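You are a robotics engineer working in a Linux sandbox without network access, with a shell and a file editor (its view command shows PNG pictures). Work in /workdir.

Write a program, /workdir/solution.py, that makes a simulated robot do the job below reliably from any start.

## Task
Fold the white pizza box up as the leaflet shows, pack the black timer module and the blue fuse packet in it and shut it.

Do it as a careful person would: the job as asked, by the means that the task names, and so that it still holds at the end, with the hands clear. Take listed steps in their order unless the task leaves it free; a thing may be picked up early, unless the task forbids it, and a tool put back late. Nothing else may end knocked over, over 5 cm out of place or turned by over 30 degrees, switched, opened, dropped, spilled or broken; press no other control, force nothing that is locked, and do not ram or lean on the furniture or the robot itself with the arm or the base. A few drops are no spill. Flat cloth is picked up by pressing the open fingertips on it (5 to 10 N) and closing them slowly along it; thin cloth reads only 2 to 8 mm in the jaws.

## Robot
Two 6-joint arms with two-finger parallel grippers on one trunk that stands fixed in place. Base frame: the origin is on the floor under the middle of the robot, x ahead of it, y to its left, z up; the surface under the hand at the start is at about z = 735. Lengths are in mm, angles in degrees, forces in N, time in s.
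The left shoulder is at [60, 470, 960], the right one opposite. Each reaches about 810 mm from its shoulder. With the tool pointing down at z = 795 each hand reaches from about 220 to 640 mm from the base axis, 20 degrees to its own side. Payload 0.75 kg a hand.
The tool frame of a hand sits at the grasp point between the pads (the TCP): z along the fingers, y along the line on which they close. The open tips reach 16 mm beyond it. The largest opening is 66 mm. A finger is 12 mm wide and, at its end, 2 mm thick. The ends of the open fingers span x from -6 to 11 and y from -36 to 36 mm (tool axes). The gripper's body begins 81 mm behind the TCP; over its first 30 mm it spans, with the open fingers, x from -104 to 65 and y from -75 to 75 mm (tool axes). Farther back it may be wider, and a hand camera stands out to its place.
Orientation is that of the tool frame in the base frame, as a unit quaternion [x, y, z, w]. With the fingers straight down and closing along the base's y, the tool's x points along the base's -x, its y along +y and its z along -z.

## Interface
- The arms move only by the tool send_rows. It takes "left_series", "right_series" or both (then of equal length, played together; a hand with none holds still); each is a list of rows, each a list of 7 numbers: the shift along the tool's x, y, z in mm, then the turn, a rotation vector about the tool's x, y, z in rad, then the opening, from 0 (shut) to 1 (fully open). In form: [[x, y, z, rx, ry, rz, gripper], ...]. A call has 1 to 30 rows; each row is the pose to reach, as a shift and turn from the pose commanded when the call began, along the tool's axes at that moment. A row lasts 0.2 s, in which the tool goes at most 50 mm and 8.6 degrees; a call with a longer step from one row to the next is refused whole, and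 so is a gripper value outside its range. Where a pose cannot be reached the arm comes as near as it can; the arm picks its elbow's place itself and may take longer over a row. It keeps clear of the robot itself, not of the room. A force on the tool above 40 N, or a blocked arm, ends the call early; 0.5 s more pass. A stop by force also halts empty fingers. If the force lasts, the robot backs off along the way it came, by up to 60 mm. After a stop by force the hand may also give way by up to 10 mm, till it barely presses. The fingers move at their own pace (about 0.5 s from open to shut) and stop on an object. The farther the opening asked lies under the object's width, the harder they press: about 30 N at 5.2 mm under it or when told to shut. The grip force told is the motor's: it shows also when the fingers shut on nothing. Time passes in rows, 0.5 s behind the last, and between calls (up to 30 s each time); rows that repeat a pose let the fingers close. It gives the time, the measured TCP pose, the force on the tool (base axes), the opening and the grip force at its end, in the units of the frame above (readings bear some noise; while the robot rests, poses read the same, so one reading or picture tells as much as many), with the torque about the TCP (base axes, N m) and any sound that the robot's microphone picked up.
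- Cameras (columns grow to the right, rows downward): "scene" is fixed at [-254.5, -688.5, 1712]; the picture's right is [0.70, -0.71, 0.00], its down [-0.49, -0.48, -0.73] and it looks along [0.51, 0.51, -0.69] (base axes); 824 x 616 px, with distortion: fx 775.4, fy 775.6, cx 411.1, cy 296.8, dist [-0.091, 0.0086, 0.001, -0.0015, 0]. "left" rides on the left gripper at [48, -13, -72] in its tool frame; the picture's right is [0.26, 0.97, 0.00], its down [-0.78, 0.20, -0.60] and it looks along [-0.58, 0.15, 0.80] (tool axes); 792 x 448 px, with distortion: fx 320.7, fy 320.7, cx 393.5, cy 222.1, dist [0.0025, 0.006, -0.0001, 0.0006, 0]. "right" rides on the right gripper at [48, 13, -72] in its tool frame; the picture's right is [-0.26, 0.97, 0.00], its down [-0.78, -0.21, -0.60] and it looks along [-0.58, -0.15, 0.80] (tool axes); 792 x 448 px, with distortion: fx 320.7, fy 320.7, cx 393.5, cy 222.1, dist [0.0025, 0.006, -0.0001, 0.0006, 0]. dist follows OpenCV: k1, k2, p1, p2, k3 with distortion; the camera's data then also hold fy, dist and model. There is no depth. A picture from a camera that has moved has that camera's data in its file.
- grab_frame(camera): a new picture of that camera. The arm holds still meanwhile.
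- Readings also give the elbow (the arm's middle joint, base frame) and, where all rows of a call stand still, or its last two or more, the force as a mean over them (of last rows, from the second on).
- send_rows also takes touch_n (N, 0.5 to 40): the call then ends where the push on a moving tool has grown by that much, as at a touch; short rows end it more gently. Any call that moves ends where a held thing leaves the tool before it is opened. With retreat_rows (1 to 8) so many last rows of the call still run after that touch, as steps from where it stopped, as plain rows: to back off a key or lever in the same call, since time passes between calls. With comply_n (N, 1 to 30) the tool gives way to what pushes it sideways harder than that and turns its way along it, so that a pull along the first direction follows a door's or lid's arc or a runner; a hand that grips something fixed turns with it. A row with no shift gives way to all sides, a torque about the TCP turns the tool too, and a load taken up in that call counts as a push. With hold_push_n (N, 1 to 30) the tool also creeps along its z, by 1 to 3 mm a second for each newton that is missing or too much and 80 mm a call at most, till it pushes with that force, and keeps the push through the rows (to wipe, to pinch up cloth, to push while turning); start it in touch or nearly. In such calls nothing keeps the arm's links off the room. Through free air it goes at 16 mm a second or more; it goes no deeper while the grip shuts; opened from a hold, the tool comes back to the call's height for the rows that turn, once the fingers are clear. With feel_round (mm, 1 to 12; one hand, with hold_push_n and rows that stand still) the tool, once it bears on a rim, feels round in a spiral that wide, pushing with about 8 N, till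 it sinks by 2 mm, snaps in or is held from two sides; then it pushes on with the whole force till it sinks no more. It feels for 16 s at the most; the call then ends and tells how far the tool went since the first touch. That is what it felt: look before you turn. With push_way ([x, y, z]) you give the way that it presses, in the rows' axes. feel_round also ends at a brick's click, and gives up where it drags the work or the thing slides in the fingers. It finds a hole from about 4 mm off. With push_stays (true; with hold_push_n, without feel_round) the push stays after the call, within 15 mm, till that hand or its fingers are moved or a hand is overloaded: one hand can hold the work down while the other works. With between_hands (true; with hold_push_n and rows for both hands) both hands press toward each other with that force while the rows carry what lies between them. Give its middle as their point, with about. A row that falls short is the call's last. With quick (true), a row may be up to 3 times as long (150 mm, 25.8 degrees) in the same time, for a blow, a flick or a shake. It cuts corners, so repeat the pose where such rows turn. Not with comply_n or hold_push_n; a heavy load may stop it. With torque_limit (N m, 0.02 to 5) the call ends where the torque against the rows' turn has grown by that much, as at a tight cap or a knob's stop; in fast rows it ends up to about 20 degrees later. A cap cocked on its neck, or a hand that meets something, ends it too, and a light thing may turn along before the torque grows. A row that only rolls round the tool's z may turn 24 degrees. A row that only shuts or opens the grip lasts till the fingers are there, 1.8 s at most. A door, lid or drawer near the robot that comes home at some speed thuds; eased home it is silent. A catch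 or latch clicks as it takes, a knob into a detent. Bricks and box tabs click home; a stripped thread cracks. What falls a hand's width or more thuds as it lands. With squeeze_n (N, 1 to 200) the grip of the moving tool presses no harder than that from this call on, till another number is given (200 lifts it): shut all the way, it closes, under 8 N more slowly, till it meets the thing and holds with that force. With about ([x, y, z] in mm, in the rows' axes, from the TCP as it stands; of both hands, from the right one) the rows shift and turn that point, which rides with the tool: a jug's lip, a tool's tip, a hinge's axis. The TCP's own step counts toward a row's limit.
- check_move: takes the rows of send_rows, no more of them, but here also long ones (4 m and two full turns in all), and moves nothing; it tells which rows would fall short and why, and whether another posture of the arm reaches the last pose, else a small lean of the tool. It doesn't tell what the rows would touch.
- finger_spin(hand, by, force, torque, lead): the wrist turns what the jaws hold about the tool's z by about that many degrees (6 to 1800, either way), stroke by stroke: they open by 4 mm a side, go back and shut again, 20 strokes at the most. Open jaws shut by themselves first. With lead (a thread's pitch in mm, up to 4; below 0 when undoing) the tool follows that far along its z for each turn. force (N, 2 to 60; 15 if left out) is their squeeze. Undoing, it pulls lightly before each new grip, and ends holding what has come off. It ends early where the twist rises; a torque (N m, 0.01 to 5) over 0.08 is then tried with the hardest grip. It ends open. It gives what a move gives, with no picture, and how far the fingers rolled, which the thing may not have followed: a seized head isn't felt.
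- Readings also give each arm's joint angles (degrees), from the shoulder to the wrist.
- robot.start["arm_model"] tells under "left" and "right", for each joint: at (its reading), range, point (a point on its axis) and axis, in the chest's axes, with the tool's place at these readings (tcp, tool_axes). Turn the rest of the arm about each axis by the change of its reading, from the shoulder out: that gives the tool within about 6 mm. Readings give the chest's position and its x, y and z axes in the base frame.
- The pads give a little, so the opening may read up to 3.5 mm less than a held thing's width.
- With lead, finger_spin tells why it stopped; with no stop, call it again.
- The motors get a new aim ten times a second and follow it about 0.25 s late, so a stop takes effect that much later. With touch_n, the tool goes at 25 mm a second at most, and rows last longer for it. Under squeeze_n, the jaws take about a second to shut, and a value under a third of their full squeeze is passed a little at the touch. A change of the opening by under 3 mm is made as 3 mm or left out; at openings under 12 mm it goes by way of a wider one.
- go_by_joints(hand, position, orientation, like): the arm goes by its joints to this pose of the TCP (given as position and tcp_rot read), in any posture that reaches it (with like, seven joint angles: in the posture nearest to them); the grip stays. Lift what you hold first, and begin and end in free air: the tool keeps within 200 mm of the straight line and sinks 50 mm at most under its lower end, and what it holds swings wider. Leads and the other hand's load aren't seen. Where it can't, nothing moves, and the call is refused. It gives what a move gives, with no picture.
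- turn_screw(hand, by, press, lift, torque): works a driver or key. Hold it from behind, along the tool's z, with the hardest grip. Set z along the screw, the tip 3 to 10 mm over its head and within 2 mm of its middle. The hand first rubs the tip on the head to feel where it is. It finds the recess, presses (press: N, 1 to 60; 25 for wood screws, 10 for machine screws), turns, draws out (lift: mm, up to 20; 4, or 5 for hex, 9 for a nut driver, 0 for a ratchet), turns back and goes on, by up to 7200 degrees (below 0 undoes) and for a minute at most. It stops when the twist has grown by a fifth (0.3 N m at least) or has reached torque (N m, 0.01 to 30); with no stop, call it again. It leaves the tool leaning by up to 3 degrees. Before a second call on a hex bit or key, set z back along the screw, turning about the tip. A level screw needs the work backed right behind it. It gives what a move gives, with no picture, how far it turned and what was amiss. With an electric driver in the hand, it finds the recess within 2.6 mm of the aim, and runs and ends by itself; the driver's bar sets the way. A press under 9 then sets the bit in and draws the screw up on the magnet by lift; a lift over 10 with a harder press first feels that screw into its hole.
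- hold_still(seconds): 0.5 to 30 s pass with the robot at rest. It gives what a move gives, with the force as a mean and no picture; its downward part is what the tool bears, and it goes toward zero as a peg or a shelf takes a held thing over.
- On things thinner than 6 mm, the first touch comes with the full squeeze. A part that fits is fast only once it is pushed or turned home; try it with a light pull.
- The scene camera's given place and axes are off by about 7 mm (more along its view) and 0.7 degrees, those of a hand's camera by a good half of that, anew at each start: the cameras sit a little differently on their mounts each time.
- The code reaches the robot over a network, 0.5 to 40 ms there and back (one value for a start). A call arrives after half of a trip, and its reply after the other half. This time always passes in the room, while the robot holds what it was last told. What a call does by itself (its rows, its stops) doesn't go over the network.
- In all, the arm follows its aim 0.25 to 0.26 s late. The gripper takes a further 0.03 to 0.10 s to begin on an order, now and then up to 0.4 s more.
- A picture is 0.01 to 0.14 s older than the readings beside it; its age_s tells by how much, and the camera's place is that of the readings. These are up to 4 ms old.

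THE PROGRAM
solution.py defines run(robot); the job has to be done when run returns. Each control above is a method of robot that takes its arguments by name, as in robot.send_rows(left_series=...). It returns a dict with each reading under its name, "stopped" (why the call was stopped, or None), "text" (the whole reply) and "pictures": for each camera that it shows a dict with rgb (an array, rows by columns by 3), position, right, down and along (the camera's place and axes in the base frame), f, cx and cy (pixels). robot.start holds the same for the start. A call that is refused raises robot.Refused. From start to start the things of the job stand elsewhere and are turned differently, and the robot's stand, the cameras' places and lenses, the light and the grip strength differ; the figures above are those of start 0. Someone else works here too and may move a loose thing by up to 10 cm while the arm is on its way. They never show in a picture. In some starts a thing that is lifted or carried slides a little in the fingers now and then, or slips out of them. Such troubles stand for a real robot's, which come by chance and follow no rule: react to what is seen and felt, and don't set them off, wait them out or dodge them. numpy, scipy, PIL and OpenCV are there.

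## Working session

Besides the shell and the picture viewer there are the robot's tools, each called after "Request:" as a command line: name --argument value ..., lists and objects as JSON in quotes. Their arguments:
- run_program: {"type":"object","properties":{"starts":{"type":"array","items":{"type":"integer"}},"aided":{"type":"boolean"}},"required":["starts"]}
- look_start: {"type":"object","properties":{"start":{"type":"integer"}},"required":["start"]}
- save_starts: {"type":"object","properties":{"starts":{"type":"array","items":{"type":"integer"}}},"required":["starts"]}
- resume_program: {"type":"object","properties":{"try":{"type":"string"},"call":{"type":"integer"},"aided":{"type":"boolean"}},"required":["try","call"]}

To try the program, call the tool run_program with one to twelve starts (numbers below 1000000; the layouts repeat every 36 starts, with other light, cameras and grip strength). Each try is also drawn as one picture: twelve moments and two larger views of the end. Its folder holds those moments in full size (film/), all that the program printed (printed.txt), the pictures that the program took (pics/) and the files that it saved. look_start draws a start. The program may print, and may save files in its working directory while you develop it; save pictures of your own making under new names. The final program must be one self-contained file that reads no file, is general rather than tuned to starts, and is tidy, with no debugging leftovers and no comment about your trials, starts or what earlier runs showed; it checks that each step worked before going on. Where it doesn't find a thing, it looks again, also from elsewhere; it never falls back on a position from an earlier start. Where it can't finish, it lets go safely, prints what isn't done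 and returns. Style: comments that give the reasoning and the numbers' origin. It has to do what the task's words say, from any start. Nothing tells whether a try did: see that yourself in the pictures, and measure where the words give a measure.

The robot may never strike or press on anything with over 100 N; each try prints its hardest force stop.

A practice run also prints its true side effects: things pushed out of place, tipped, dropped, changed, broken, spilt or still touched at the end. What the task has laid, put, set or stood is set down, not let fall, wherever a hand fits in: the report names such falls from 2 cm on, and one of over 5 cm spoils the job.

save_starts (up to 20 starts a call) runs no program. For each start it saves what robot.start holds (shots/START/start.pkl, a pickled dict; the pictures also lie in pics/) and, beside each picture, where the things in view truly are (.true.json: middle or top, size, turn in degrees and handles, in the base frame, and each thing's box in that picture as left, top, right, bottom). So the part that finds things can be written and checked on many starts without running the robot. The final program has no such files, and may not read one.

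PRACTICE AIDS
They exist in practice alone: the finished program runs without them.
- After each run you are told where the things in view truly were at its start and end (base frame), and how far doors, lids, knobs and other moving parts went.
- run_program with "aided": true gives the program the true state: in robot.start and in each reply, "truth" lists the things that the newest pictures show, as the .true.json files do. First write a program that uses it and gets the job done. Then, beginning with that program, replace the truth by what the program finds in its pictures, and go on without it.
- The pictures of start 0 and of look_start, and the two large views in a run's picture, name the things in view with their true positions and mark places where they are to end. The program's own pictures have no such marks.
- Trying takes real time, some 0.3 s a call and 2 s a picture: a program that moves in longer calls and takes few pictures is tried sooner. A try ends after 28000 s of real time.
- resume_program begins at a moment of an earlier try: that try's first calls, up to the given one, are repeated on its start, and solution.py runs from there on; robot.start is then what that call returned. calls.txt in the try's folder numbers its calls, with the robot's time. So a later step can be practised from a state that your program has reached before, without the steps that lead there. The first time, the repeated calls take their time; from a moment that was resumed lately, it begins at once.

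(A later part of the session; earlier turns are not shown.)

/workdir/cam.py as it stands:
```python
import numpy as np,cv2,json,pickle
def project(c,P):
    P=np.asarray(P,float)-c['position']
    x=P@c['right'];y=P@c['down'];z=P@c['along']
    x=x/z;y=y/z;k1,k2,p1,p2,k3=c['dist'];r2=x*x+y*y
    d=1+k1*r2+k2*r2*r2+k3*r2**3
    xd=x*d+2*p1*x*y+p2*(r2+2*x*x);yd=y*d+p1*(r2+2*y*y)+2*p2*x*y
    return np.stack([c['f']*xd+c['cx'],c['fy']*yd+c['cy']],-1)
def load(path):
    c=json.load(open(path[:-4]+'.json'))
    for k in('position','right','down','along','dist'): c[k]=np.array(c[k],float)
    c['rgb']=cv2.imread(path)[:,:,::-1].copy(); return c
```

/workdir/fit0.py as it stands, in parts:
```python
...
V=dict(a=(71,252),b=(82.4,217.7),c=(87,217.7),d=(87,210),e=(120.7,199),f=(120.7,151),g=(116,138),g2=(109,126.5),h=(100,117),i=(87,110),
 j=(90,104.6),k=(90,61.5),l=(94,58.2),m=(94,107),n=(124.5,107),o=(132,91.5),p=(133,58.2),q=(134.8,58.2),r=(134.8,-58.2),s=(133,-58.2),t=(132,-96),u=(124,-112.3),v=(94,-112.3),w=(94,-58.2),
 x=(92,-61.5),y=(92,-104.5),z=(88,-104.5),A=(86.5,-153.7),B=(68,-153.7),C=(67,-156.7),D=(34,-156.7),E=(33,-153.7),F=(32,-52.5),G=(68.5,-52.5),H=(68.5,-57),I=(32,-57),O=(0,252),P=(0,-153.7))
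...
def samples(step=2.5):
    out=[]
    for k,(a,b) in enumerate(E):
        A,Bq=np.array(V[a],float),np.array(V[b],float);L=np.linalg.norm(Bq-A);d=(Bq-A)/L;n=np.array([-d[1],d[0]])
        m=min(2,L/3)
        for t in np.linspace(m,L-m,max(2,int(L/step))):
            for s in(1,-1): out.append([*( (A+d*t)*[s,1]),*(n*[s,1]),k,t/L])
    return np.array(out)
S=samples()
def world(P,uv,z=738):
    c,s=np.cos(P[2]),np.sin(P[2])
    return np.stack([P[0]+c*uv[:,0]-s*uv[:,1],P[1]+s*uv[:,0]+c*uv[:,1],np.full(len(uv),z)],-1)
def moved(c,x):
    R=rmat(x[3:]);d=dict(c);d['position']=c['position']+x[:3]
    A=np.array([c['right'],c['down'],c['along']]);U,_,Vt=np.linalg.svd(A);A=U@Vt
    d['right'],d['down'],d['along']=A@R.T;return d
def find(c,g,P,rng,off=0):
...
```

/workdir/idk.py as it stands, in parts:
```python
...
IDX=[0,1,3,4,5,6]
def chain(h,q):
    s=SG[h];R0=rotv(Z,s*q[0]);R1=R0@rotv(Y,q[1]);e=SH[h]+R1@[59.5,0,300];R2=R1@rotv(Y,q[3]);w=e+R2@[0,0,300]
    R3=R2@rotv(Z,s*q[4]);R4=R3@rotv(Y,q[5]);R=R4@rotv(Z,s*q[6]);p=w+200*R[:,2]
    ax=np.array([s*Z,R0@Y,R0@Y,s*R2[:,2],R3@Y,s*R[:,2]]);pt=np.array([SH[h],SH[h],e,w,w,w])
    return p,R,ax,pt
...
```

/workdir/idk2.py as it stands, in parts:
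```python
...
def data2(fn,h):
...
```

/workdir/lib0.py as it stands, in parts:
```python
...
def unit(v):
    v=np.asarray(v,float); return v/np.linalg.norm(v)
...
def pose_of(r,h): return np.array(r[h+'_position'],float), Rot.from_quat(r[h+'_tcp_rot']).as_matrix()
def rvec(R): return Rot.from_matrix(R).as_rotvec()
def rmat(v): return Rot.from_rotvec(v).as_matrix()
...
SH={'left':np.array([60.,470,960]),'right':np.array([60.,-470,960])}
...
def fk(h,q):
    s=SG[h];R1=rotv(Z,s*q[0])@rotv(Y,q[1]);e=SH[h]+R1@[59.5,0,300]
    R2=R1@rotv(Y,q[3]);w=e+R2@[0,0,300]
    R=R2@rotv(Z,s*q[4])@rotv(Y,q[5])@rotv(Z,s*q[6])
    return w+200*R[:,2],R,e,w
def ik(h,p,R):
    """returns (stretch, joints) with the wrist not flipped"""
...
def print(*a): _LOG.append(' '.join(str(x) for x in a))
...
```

View /workdir/tmp/a.png

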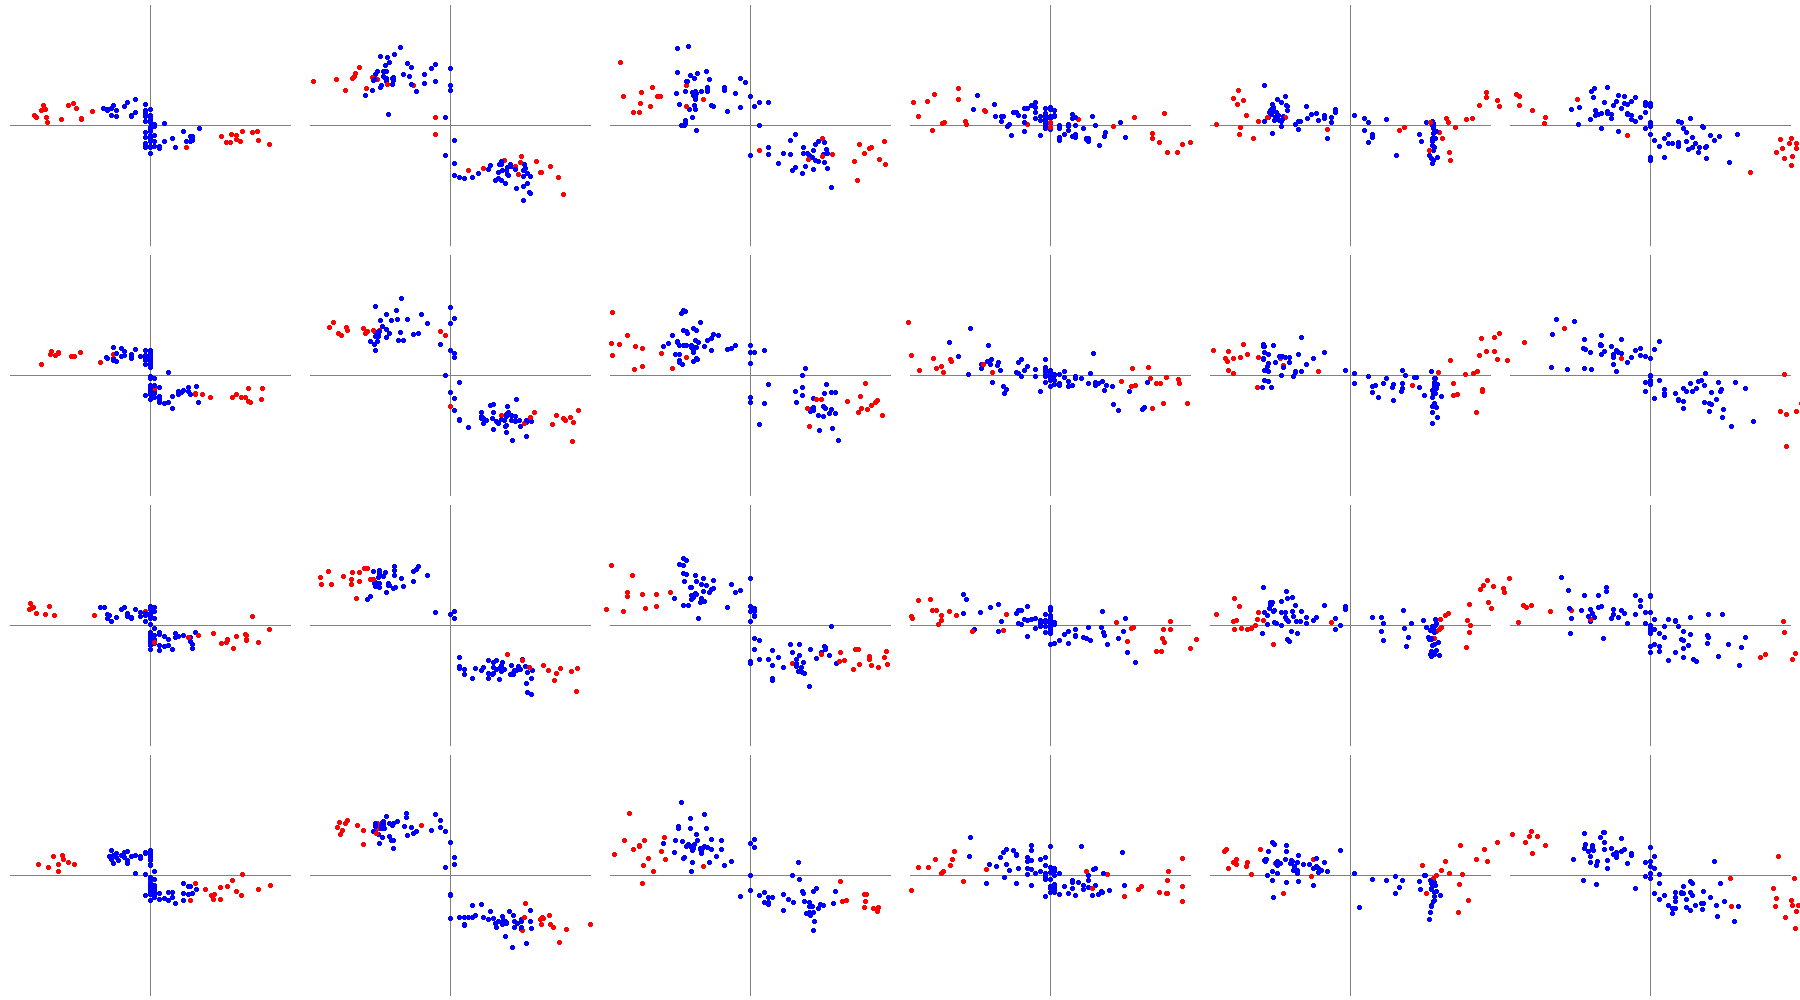

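```bash
cd /workdir; cat > idk3.py <<'EOF'
from idk2 import *
np.set_printoptions(precision=2)
D=data2('runs/007_start0/rec.pkl','left')
for d in D[4:24:2]: print(d[0],d[1])
D=data2('runs/007_start0/rec.pkl','right')
for d in D[-4:]: print(d[0],d[1])
EOF
python3 idk3.py
cat > fit1.py <<'EOF'
import fit0
from fit0 import *
from idk import chain,IDX
V.update(a=(70.8,252.2),b=(82.3,217.7),c=(87.9,217.7),d=(87.9,210.8),e=(121.9,197.3),f=(121.9,149.5),g=(116.3,137.9),g2=(109.3,126.3),h=(100.6,116.2),i=(94,111.5),j=(91.45,104.9),k=(91.45,61.5),l=(94.5,58.7),m=(94.5,108.4),n=(122.5,108.4),o=(132.3,88.5),p=(132.3,58.7),q=(134.3,58.7),r=(134.3,-58.7),s=(132.2,-58.7),t=(132.2,-94),u=(122.3,-114.1),v=(94.5,-114.1),w=(94.5,-58.7),x=(92.8,-65),y=(92.8,-105.5),z=(88.9,-105.5),A=(85.4,-152.3),B=(68,-152.3),C=(67,-155.3),D=(34,-155.3),E=(33,-152.3),F=(31.9,-52.8),G=(68.5,-52.8),H=(68.5,-57.45),I=(31.9,-57.45),O=(0,252.2),P=(0,-152.3))
fit0.S=S=samples()
out={}
for s in(0,33):
    P=np.load('true_poses.npy')[s]
    rec=[r for r in pickle.load(open(f'runs/008_start{s}/rec.pkl','rb'))]
    G=[(r,rec[i-1],rec[i-2]) for i,r in enumerate(rec) if r['kind'][0]=='grab' and r['kind'][1]!='scene']
    files=[f for f in sorted(glob.glob(f'runs/008_start{s}/pics/*t.png')) if '/000_' not in f]
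    for f,(r,r1,r2) in zip(files,G):
        h=r['kind'][1];c=load(f);g=c['rgb'].astype(float).mean(2);g=gaussian_filter(g*205/np.percentile(g,97),0.5)
        best=None
        A=np.array([c['right'],c['down'],c['along']])
        prev=[o for o in out.get((s,h),[])]
        inits=[np.zeros(6)]+[np.r_[0,0,0,np.radians(4)*v] for v in np.r_[A[:2],-A[:2]]]
        for x in inits:
            for rng in(25,18,12,8,5,3):
                ok,m,n=find(moved(c,x),g,P,rng)
                if ok.sum()<20: break
                fun=lambda x:np.r_[((project(moved(c,x),world(P,S[ok,:2]))-m[ok])*n[ok]).sum(1),x[:3]/10,x[3:]*10]
                rr=least_squares(fun,x,loss='cauchy',f_scale=rng/5,x_scale=[1,1,1,.005,.005,.005],max_nfev=15);x=rr.x
            else:
                sc=(abs(rr.fun)<0.6).sum()
                if best is None or sc>best[0]: best=(sc,x,np.median(abs(rr.fun)),rr.jac,ok.sum())
                if np.median(abs(rr.fun))<0.25 and sc>150: break
        if best is None: continue
        cc=moved(c,best[1])
        out.setdefault((s,h),[]).append(dict(f=f,q=np.array(r['r'][h+'_joint angles']),pose=pose_of(r['r'],h),cmd=r['cmd'][h],qprev=np.array(r2['r'][h+'_joint angles']),cam0={k:c[k] for k in c if k!='rgb'},cam={k:cc[k] for k in cc if k!='rgb'},x=best[1],sc=best[0],med=best[2],H=best[3].T@best[3]))
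    for h in('left','right'): print(s,h,[(int(o['sc']),round(float(o['med']),2)) for o in out[s,h]])
pickle.dump(out,open('tmp/fit1.pkl','wb'))
EOF
python3 fit1.py
```

```text
[-0.08  0.28  0.71 -0.18 -0.12  0.04] [ 0.48 -0.3   0.47 -0.12  0.47 -0.03]
[-0.08  0.34  0.7  -0.34 -0.02  0.23] [ 0.38 -0.54  0.51 -0.09  0.58  0.02]
[-0.18 -0.2   0.79 -0.6   0.27  0.52] [-0.37 -2.48  1.1  -0.37  1.25  0.17]
[-0.62  0.24  0.87 -0.54  0.35 -0.02] [-0.06 -1.57  1.68 -0.59  1.23  0.1 ]
[-1.5   0.02  1.16 -0.99  0.65  0.15] [-1.53 -2.21  2.31 -0.96  1.27  0.21]
[-2.28 -0.12  1.38 -1.42  0.84  0.2 ] [-2.36 -3.86  3.17 -1.38  1.93  0.33]
[-2.85 -0.16  1.42 -1.23  0.73  0.34] [-3.44 -4.59  2.96 -1.42  1.74  0.37]
[-3.01 -0.02  1.18 -0.92  0.52  0.27] [-3.75 -4.41  2.37 -1.3   1.2   0.24]
[-2.2   0.87  0.77 -0.31 -0.41 -0.46] [-2.55 -0.36  0.53 -0.54 -0.59  0.02]
[-2.38  1.65  0.7  -0.39 -0.55 -0.41] [-2.67  0.62  0.27 -0.52 -1.09 -0.03]
[ 0.    0.58  0.85 -0.4   0.45  0.3 ] [ 0.26 -0.05  0.98  0.05  0.63  0.02]
[ 0.    0.56  0.42 -0.4   0.5   0.3 ] [-0.37 -1.07  0.7  -0.04  0.66  0.01]
[ 0.    0.24  0.4  -0.4   0.44  0.3 ] [-0.38 -2.28 -0.06 -0.04  0.39  0.02]
[ 0.    0.09 -0.67 -0.3  -0.05  0.3 ] [ 0.19 -6.73 -4.23  0.04 -1.43  0.03]
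0 left [(163, 0.23), (276, 0.25), (453, 0.25), (157, 0.24), (327, 0.24), (299, 0.24), (353, 0.24), (285, 0.24), (147, 0.25), (314, 0.24), (263, 0.25), (197, 0.24), (208, 0.23), (218, 0.25), (259, 0.25), (360, 0.24), (386, 0.24), (193, 0.23), (378, 0.24), (169, 0.23), (346, 0.25), (337, 0.24), (269, 0.25), (430, 0.23), (253, 0.23), (350, 0.24)]
0 right [(406, 0.03), (321, 0.23), (233, 0.24), (192, 0.02), (331, 0.2), (417, 0.24), (108, 0.23), (313, 0.24), (365, 0.01), (358, 0.23), (266, 0.25), (238, 0.24), (217, 0.24), (267, 0.03), (358, 0.25), (246, 0.24), (336, 0.25), (186, 0.24), (374, 0.23), (376, 0.03), (295, 0.24), (297, 0.22), (271, 0.25), (386, 0.01), (289, 0.25), (176, 0.21)]
33 left [(256, 0.25), (291, 0.24), (261, 0.01), (471, 0.25), (236, 0.24), (327, 0.24), (463, 0.25), (438, 0.24), (307, 0.24), (313, 0.25), (225, 0.24), (386, 0.24), (401, 0.23), (371, 0.03), (303, 0.25), (345, 0.25), (179, 0.22), (259, 0.22), (351, 0.01), (468, 0.24), (415, 0.24), (245, 0.24), (359, 0.01), (209, 0.22), (276, 0.23), (431, 0.24)]
33 right [(271, 0.03), (314, 0.24), (338, 0.24), (292, 0.13), (321, 0.23), (579, 0.24), (530, 0.24), (485, 0.23), (173, 0.25), (477, 0.24), (416, 0.24), (370, 0.24), (170, 0.05), (398, 0.24), (455, 0.24), (217, 0.01), (324, 0.23), (370, 0.19), (328, 0.24), (234, 0.25), (225, 0.24), (376, 0.23), (593, 0.25), (186, 0.24), (240, 0.24), (368, 0.25)]
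```

```bash
cd /workdir; cat > fit2.py <<'EOF'
from idk import *
np.set_printoptions(precision=2)
out=pickle.load(open('tmp/fit1.pkl','rb'))
def axes(c):
    A=np.array([c['right'],c['down'],c['along']]).T;U,_,Vt=np.linalg.svd(A);return U@Vt
def grav(h,q):
    p,R,ax,pt=chain(h,q);e,w=pt[2],pt[3]
    g=lambda x,j:np.cross(ax[j],(x-pt[j])/1000)@(-Z)
    return np.array([1.0*g(e,j)*(j<2)+1.0*g(w,j)*(j<3)+1.0*g(w+80*R[:,2]-15*R[:,0],j) for j in range(6)])
for (s,h),D in out.items():
    M=[];
    for d in D:
        p,R=fk(h,d['q'])[:2];d['fkerr']=np.r_[p-d['pose'][0],np.degrees(rvec(R@d['pose'][1].T))]
        M.append(np.r_[R.T@(d['cam0']['position']-p),rvec(R.T@axes(d['cam0']))])
    M=np.array(M);print(s,h,'fk err',np.std([d['fkerr'] for d in D],0),'mount',M.mean(0)[:3],np.round(M.mean(0)[3:]*1000),M.std(0)[:3])
    m0=M.mean(0)
    def pred(z,d):
        q=d['q'].copy();q[IDX]+=z[:6]+z[12:18]*grav(h,d['q'])+z[18:24]*np.sign((d['q']-d['qprev'])[IDX])
        p,R=fk(h,q)[:2];Rb=rmat(np.radians(z[27:30]));p=SH[h]+Rb@(p-SH[h])+z[24:27];R=Rb@R
        return p+R@(m0[:3]+z[6:9]),R@rmat(np.radians(z[9:12]))@rmat(m0[3:]),p,R
    def err(z,d):
        p,R=pred(z,d)[:2];return np.r_[p-d['cam']['position'],rvec(R@axes(d['cam']).T)]
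    for name,free in[('off+mount',range(12)),('+flex',range(18)),('+lash',range(24)),('+base',range(30))]:
        free=list(free);pr=np.r_[[3]*6,[3]*3,[.4]*3,[5]*6,[1]*6,[5]*3,[1]*3][free]
        Ls=[np.linalg.cholesky(np.linalg.inv(np.linalg.inv(d['H'])*0.25+np.diag([.3**2]*3+[.002**2]*3))).T for d in D]
        def f(y):
            z=np.zeros(30);z[free]=y;return np.concatenate([L@err(z,d) for L,d in zip(Ls,D)]+[y/pr])
        r=least_squares(f,np.zeros(len(free)),loss='soft_l1');z=np.zeros(30);z[free]=r.x
        E=np.array([err(z,d) for d in D]);E[:,3:]=np.degrees(E[:,3:])
        print('  ',name,'cost',round(r.cost),'mad',1.48*np.median(abs(E),0))
        if name in('+lash',): print('      off',z[:6],'mount',z[6:12],'\n      flex',z[12:18],'lash',z[18:24],z[24:])
EOF
python3 fit2.py
```

```text
0 left fk err [0.24 0.24 0.34 0.06 0.07 0.08] mount [ 47.96 -12.97 -72.31] [-544. -419. 1264.] [0.65 0.76 0.29]
   off+mount cost 190 mad [1.14 0.92 0.81 0.29 0.2  0.15]
   +flex cost 186 mad [1.2  0.88 0.76 0.26 0.24 0.14]
   +lash cost 183 mad [1.1  0.9  0.77 0.28 0.2  0.11]
      off [ 1.74 -0.28  0.62 -4.05 -1.89 -0.5 ] mount [ 2.28  1.21  1.54 -0.5  -0.18 -0.02] 
      flex [-0.    0.49 -1.38 -1.91  2.33  3.97] lash [ 0.02  0.02 -0.   -0.04 -0.02 -0.06] [0. 0. 0. 0. 0. 0.]
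   +base cost 32 mad [0.28 0.3  0.36 0.05 0.05 0.05]
0 right fk err [0.28 0.21 0.32 0.06 0.06 0.04] mount [ 48.36  12.85 -73.58] [-448. -583. 1761.] [0.37 0.35 0.33]
   off+mount cost 58 mad [0.5  0.49 0.33 0.11 0.07 0.07]
   +flex cost 51 mad [0.45 0.28 0.34 0.13 0.07 0.07]
   +lash cost 49 mad [0.38 0.28 0.37 0.11 0.06 0.06]
      off [-0.28 -0.06 -0.46  1.03 -0.28 -2.7 ] mount [-1.74  0.99  6.18 -0.35 -0.15 -0.06] 
      flex [-0.   -0.19  1.49  0.24 -1.16 -2.34] lash [-0.01  0.01  0.02 -0.04 -0.01 -0.04] [0. 0. 0. 0. 0. 0.]
   +base cost 27 mad [0.24 0.3  0.28 0.06 0.06 0.04]
33 left fk err [0.25 0.28 0.32 0.07 0.07 0.07] mount [ 48.35 -12.55 -72.45] [-544. -419. 1263.] [0.91 0.89 0.43]
   off+mount cost 101 mad [0.41 1.04 0.56 0.12 0.1  0.18]
   +flex cost 90 mad [0.31 0.86 0.47 0.15 0.12 0.1 ]
   +lash cost 82 mad [0.28 0.86 0.47 0.13 0.08 0.09]
      off [ 0.77  0.   -0.25 -0.67 -0.56 -0.88] mount [ 4.29 -3.56 -5.53  0.1   0.04  0.04] 
      flex [-0.   -0.11  0.25  6.88 -1.25 -8.48] lash [ 0.02  0.01  0.05  0.08 -0.01  0.11] [0. 0. 0. 0. 0. 0.]
   +base cost 24 mad [0.12 0.22 0.21 0.03 0.04 0.04]
33 right fk err [0.32 0.24 0.33 0.07 0.06 0.05] mount [ 48.11  12.82 -73.41] [-448. -584. 1760.] [0.67 0.69 0.32]
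   off+mount cost 78 mad [0.45 0.37 0.54 0.13 0.18 0.13]
   +flex cost 69 mad [0.43 0.49 0.37 0.1  0.18 0.1 ]
   +lash cost 67 mad [0.47 0.48 0.39 0.11 0.19 0.09]
      off [-1.01 -0.37 -0.23  2.39  0.61 -2.83] mount [ 3.25 -0.11 -8.68  0.23  0.56 -0.03] 
      flex [ 0.    0.06  0.79 -0.83 -7.11 -0.99] lash [-0.   -0.01 -0.   -0.07  0.   -0.06] [0. 0. 0. 0. 0. 0.]
   +base cost 29 mad [0.31 0.19 0.32 0.05 0.06 0.06]
```

```bash
cd /workdir; sed -i "s/for name,free in\[.*\]:/for name,free in[('base+off+mount',[*range(12),*range(24,30)]),('tilt only',[*range(12),27,28]),('shift only',[*range(12),24,25,26]),('+flex',[*range(18),*range(24,30)]),('+lash',range(30))]:/; s/if name in('+lash',)/if name in('+lash','base+off+mount')/" fit2.py; python3 fit2.py | grep -v 'fk err'
```

```text
   base+off+mount cost 34 mad [0.29 0.23 0.35 0.07 0.05 0.06]
      off [ 0.75  0.43  0.09 -3.41 -2.07 -1.69] mount [ 1.91  1.51  1.13 -0.41 -0.13 -0.  ] 
      flex [0. 0. 0. 0. 0. 0.] lash [0. 0. 0. 0. 0. 0.] [-6.16 -5.49  0.46  0.24 -0.51 -0.08]
   tilt only cost 132 mad [1.46 0.85 0.43 0.14 0.17 0.09]
   shift only cost 80 mad [0.43 0.51 0.9  0.12 0.09 0.09]
   +flex cost 33 mad [0.3  0.24 0.34 0.05 0.05 0.06]
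   +lash cost 32 mad [0.28 0.3  0.36 0.05 0.05 0.05]
      off [ 0.74  0.13  0.2  -3.4  -2.   -1.7 ] mount [ 1.95  1.5   0.91 -0.41 -0.12 -0.  ] 
      flex [ 0.    0.12 -0.17 -0.66 -1.54  1.74] lash [ 0.01  0.01  0.01 -0.02  0.   -0.01] [-6.07 -5.63 -0.29  0.31 -0.47 -0.08]
   base+off+mount cost 29 mad [0.31 0.2  0.25 0.07 0.06 0.04]
      off [-0.27  0.38 -0.32  0.93 -0.07 -2.65] mount [-1.74  0.96  5.53 -0.34 -0.14 -0.06] 
      flex [0. 0. 0. 0. 0. 0.] lash [0. 0. 0. 0. 0. 0.] [-1.47 -1.4  -0.59  0.3  -0.12 -0.03]
   tilt only cost 56 mad [0.53 0.47 0.35 0.1  0.09 0.08]
   shift only cost 33 mad [0.37 0.19 0.29 0.06 0.05 0.05]
   +flex cost 28 mad [0.31 0.22 0.27 0.07 0.07 0.05]
   +lash cost 27 mad [0.24 0.3  0.28 0.06 0.06 0.04]
      off [-0.29  0.63 -0.59  0.94 -0.1  -2.68] mount [-1.74  0.96  5.52 -0.35 -0.14 -0.06] 
      flex [-0.   -0.13  0.55 -0.47 -0.42 -0.52] lash [-0.02  0.01  0.01 -0.03  0.   -0.02] [-1.57 -1.29 -0.37  0.37 -0.18 -0.03]
   base+off+mount cost 28 mad [0.15 0.19 0.34 0.05 0.05 0.04]
      off [ 0.27 -0.13 -0.98 -0.87 -0.12 -1.26] mount [ 4.32 -3.22 -6.73  0.03  0.05  0.04] 
      flex [0. 0. 0. 0. 0. 0.] lash [0. 0. 0. 0. 0. 0.] [-4.97 -0.72 -1.88  0.14  0.47 -0.03]
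   tilt only cost 95 mad [0.38 0.94 0.44 0.13 0.12 0.16]
   shift only cost 45 mad [0.19 0.24 0.34 0.09 0.06 0.07]
   +flex cost 28 mad [0.15 0.17 0.34 0.04 0.04 0.04]
   +lash cost 24 mad [0.12 0.22 0.21 0.03 0.04 0.04]
      off [ 0.27 -0.02 -1.09 -0.88 -0.16 -1.26] mount [ 4.34 -3.24 -6.69  0.04  0.06  0.04] 
      flex [-0.   -0.04  0.19  0.05 -0.41  0.42] lash [-0.    0.02  0.04  0.02  0.01  0.03] [-5.03 -0.72 -1.54  0.1   0.44 -0.03]
   base+off+mount cost 31 mad [0.32 0.19 0.41 0.06 0.03 0.06]
      off [-0.57  0.04  0.04  2.    0.5  -2.28] mount [ 3.19  0.11 -8.56  0.21  0.54 -0.03] 
      flex [0. 0. 0. 0. 0. 0.] lash [0. 0. 0. 0. 0. 0.] [ 2.38 -2.51 -0.05  0.39  0.08 -0.06]
   tilt only cost 49 mad [0.48 0.33 0.34 0.04 0.1  0.07]
   shift only cost 45 mad [0.38 0.21 0.47 0.06 0.05 0.08]
   +flex cost 30 mad [0.32 0.2  0.39 0.05 0.07 0.06]
   +lash cost 29 mad [0.31 0.19 0.32 0.05 0.06 0.06]
      off [-0.59  0.08 -0.21  1.97  0.47 -2.3 ] mount [ 3.19  0.08 -8.67  0.21  0.55 -0.02] 
      flex [ 0.   -0.09  0.64 -0.13 -1.11  0.91] lash [ 0.01 -0.01 -0.01  0.01 -0.04  0.  ] [ 2.39 -2.12 -0.21  0.39  0.11 -0.06]
```

```bash
cd /workdir; python3 - <<'EOF'
from PIL import Image,ImageDraw
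import glob,numpy as np
W=Image.new('RGB',(1584,896))
for k,(s,h) in enumerate([(0,'left'),(0,'right'),(33,'left'),(33,'right')]):
    fs=sorted(glob.glob(f'runs/008_start{s}/pics/*_{h}.png'))[1:]
    A=np.array([np.array(Image.open(f).convert('L')) for f in fs])
    m=np.percentile(A,85,axis=0)
    im=Image.fromarray((255*(m/255)**0.6).astype(np.uint8)).convert('RGB')
    np.save(f'tmp/fmask_{s}_{h}.npy',m)
    W.paste(im,((k%2)*792,(k//2)*448))
W.save('tmp/a.png')
EOF
```

```text
(no output)
```

View /workdir/tmp/a.png

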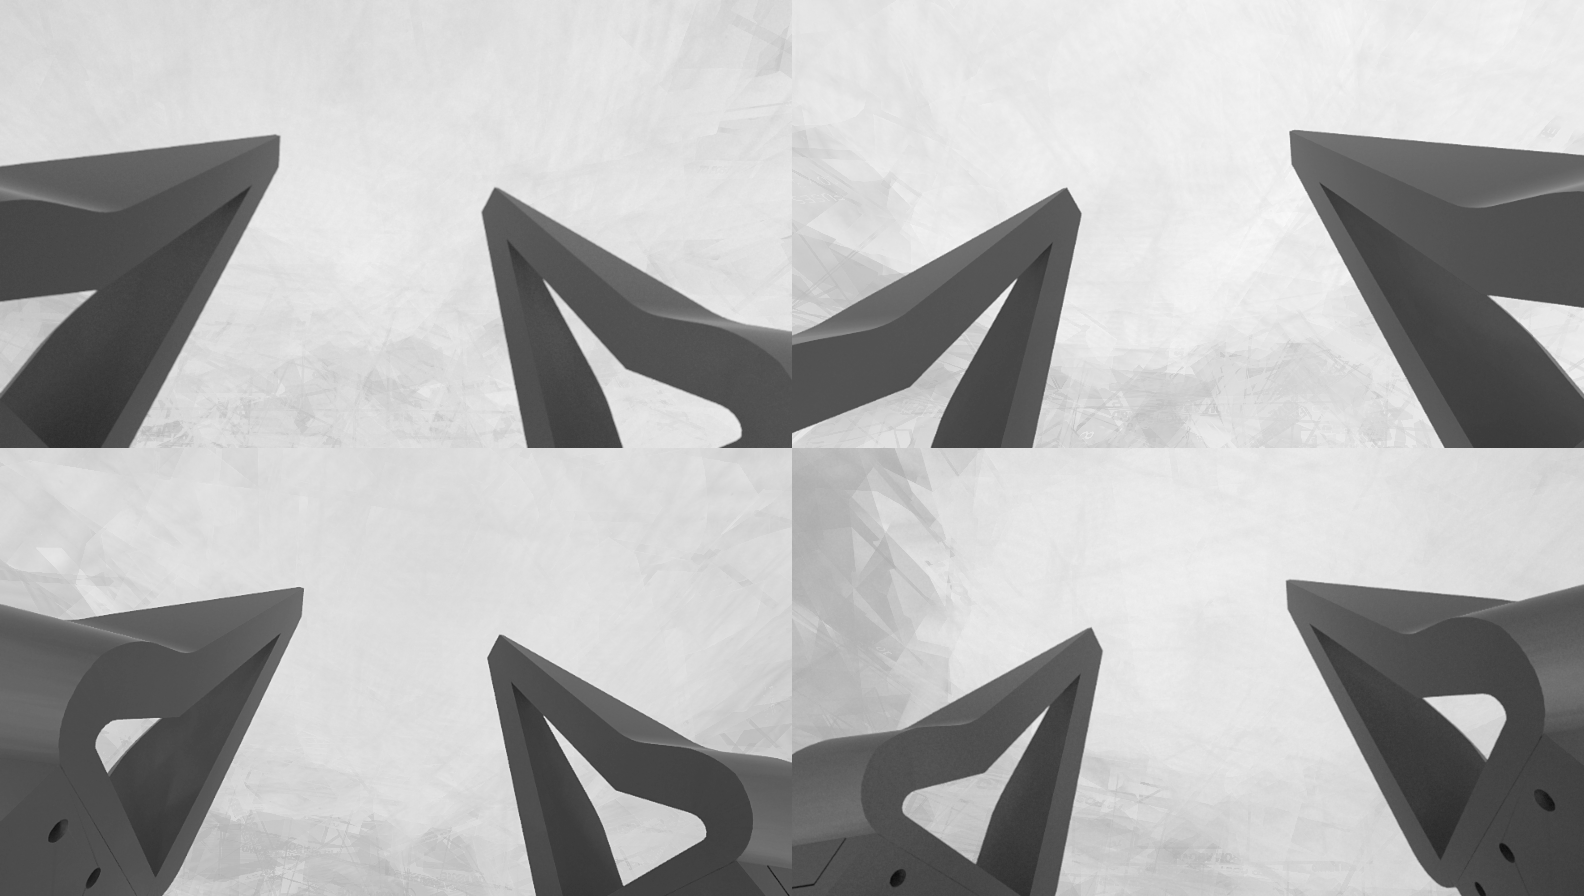

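```bash
cd /workdir; cat > fit3.py <<'EOF'
from idk import *
from scipy.ndimage import map_coordinates
np.set_printoptions(precision=2)
M0={'left':np.array([48.15,-12.8,-72.4,-.544,-.419,1.2635]),'right':np.array([48.2,12.83,-73.5,-.448,-.5835,1.7605])}
m0={(0,'left'):[47.96,-12.97,-72.31],(0,'right'):[48.36,12.85,-73.58],(33,'left'):[48.35,-12.55,-72.45],(33,'right'):[48.11,12.82,-73.41]}
dz={(0,'left'):[1.91,1.51,1.13,-0.41,-0.13,0],(0,'right'):[-1.74,0.96,5.53,-0.34,-0.14,-0.06],(33,'left'):[4.32,-3.22,-6.73,0.03,0.05,0.04],(33,'right'):[3.19,0.11,-8.56,0.21,0.54,-0.03]}
# rough picks: A (tip +x), B (tip -x), far point on -x edge, far point on the outer edge
pk={(0,'left'):{-1:[(279,135),(279,166),(131,446),(60,158)],1:[(496,187),(482,212),(527,446),(640,270)]},
(0,'right'):{-1:[(275,187),(289,213),(241,446),(130,268)],1:[(498,131),(500,164),(653,446),(740,150)]},
(33,'left'):{-1:[(304,140),(302,168),(178,425),(130,167)],1:[(501,186),(488,209),(536,446),(640,265)]},
(33,'right'):{-1:[(299,180),(311,203),(264,446),(160,255)],1:[(495,133),(496,161),(620,400),(690,150)]}}
def edge(m,a,b,inside):
    a,b=np.array(a,float),np.array(b,float);d=unit(b-a);n=np.array([-d[1],d[0]]);n*=np.sign((a-inside)@n)
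    L=np.linalg.norm(b-a);s=np.linspace(5,L-5,30);t=np.arange(-5,5.01,.1);P=a+s[:,None,None]*d+t[None,:,None]*n
    v=map_coordinates(m,[P[...,1],P[...,0]],order=1);mid=(v[:,:1]+v[:,-1:])/2
    return a+s[:,None]*d+t[np.argmax(v>mid,1)][:,None]*n
obs=[]
for (s,h),pp in pk.items():
    m=np.load(f'tmp/fmask_{s}_{h}.npy');z=np.array(dz[s,h]);C=np.array(m0[s,h])+z[:3];R=rmat(np.radians(z[3:]))@rmat(M0[h][3:])
    for sg,(A,B,D,E) in pp.items():
        ins=np.mean([A,B,D,E],0)
        for k,(a,b) in enumerate([(A,B),(B,D),(A,E)]):
            e=edge(m,a,b,ins);ray=cv2.undistortPoints(e[:,None],np.array([[320.7,0,393.5],[0,320.7,222.1],[0,0,1]]),np.array([0.0025,0.006,-0.0001,0.0006,0]))[:,0]
            obs.append((s,h,sg,k,C,R,ray))
def lines(x):
    xa,xb,zt,y0,sx1,sy1,sx2,sy2,th=x[:9]
    return [([xa,y0,zt],[xb,y0,zt]),([xb,y0,zt],[xb+sx1*60,y0+sy1*60,zt-60]),([xa,y0+th,zt],[xa+sx2*60,y0+th+sy2*60,zt-60])]
def f(x):
    res=[]
    for s,h,sg,k,C,R,ray in obs:
        i=list(pk).index((s,h));d=x[9+6*i:15+6*i];C=C+d[:3];R=rmat(np.radians(d[3:]))@R
        a,b=[R.T@(np.array(p)*[1,sg,1]-C) for p in lines(x)[k]];l=np.cross(a,b);l/=np.hypot(*l[:2]);res.append((ray@l[:2]+l[2])*320/3)
    return np.r_[np.concatenate(res),(x[9:].reshape(4,6)/[.7,.7,.7,.1,.1,.1]).ravel()]
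r=least_squares(f,np.r_[8,-3,16,33,-.2,0,.3,.25,1,np.zeros(24)],loss='soft_l1');print(r.x[:9].round(3),r.x[9:].reshape(4,6),np.median(abs(r.fun))*3)
np.set_printoptions(precision=4);print(r.x[:9])
EOF
python3 fit3.py
```

```text
[ 8.25 -1.76 15.88 32.92 -0.34  0.09  0.22  0.39  1.51] [[ 0.03  0.06 -0.14  0.01  0.   -0.02]
 [-0.07 -0.09  0.03 -0.09  0.    0.19]
 [-0.   -0.19 -0.04 -0.05  0.    0.1 ]
 [ 0.04 -0.    0.15  0.03 -0.   -0.06]] 0.1686525863715449
[ 8.2509 -1.7624 15.8793 32.918  -0.3401  0.0903  0.2177  0.3887  1.5144]
```

```bash
cd /workdir
cat > idk4.py <<'EOF'
from idk import *
np.set_printoptions(precision=2)
def data2(fn,h,alt):
    out=[];prev=None
    for r in pickle.load(open(fn,'rb')):
        if r['kind'][0] in('grab',) or h not in r['kind']: continue
        cp,cR=r['cmd'][h][:2];my=cp,cR
        if alt and r['kind'][0]!='jump' and prev is not None:
            cp=prev[2]+prev[4]@prev[3][1].T@(cp-prev[3][0])
        q=np.array(r['r'][h+'_joint angles']);l,qc=ik(h,cp,cR)
        if l>600 or abs(q-qc).max()>10: prev=None;continue
        p,R,ax,pt=chain(h,q);e,w=pt[2],pt[3]
        g=lambda x,j:np.cross(ax[j],(x-pt[j])/1000)@(-Z)
        G=np.array([[g(e,j) if j<2 else 0,g(w,j)-(g(e,j) if j<2 else 0) if j<3 else 0,g(w+100*R[:,2],j)-g(w,j),g(w+100*R[:,0],j)-g(w,j)] for j in range(6)])
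        if prev is not None and r['kind'][0]!='jump': out.append(((q-qc)[IDX],G,(q-prev[1])[IDX],qc[IDX]))
        prev=qc,q,cp,my,pose_of(r['r'],h)[1]
    return out
for alt in(0,1):
    D=sum([data2(f'runs/008_start{s}/rec.pkl',h,alt) for s in(0,33) for h in('left','right')],[])
    for j in range(6):
        E=[d for d in D if abs(d[2][j])>0.5]
        y=np.array([d[0][j] for d in E]);A=np.array([[np.sign(d[2][j]),*d[1][j],np.sign(d[2][j])*abs(d[1][j][:3].sum())] for d in E])
        c=least_squares(lambda c:np.r_[A@c-y,c*3e-2],np.zeros(6),loss='soft_l1',f_scale=0.1).x
        print(alt,j,c,'res',np.std(A@c-y).round(3))
EOF
python3 idk4.py
```

```text
0 0 [-0.26  0.    0.    0.    0.    0.  ] res 0.089
0 1 [-0.18  3.24  1.78  2.27 -0.28 -1.18] res 0.157
0 2 [-0.49  0.    2.07 -0.06  0.31 -0.1 ] res 0.258
0 3 [-0.08 -0.    0.    6.13 -1.41 -2.98] res 0.199
0 4 [-0.18  0.    0.    2.02 -0.97 -0.82] res 0.197
0 5 [-0.33  0.    0.    0.    0.98  0.  ] res 0.224
1 0 [-0.27  0.    0.    0.    0.    0.  ] res 0.095
1 1 [-0.33  3.92  1.55  3.03 -0.5  -0.66] res 0.218
1 2 [ 0.08 -0.    1.2  -1.26  0.81 -2.68] res 0.396
1 3 [-0.12 -0.   -0.    7.22 -1.36 -3.26] res 0.211
1 4 [-0.27 -0.   -0.    4.34 -1.43 -0.78] res 0.234
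1 5 [-0.37  0.    0.    0.    0.16  0.  ] res 0.244
```

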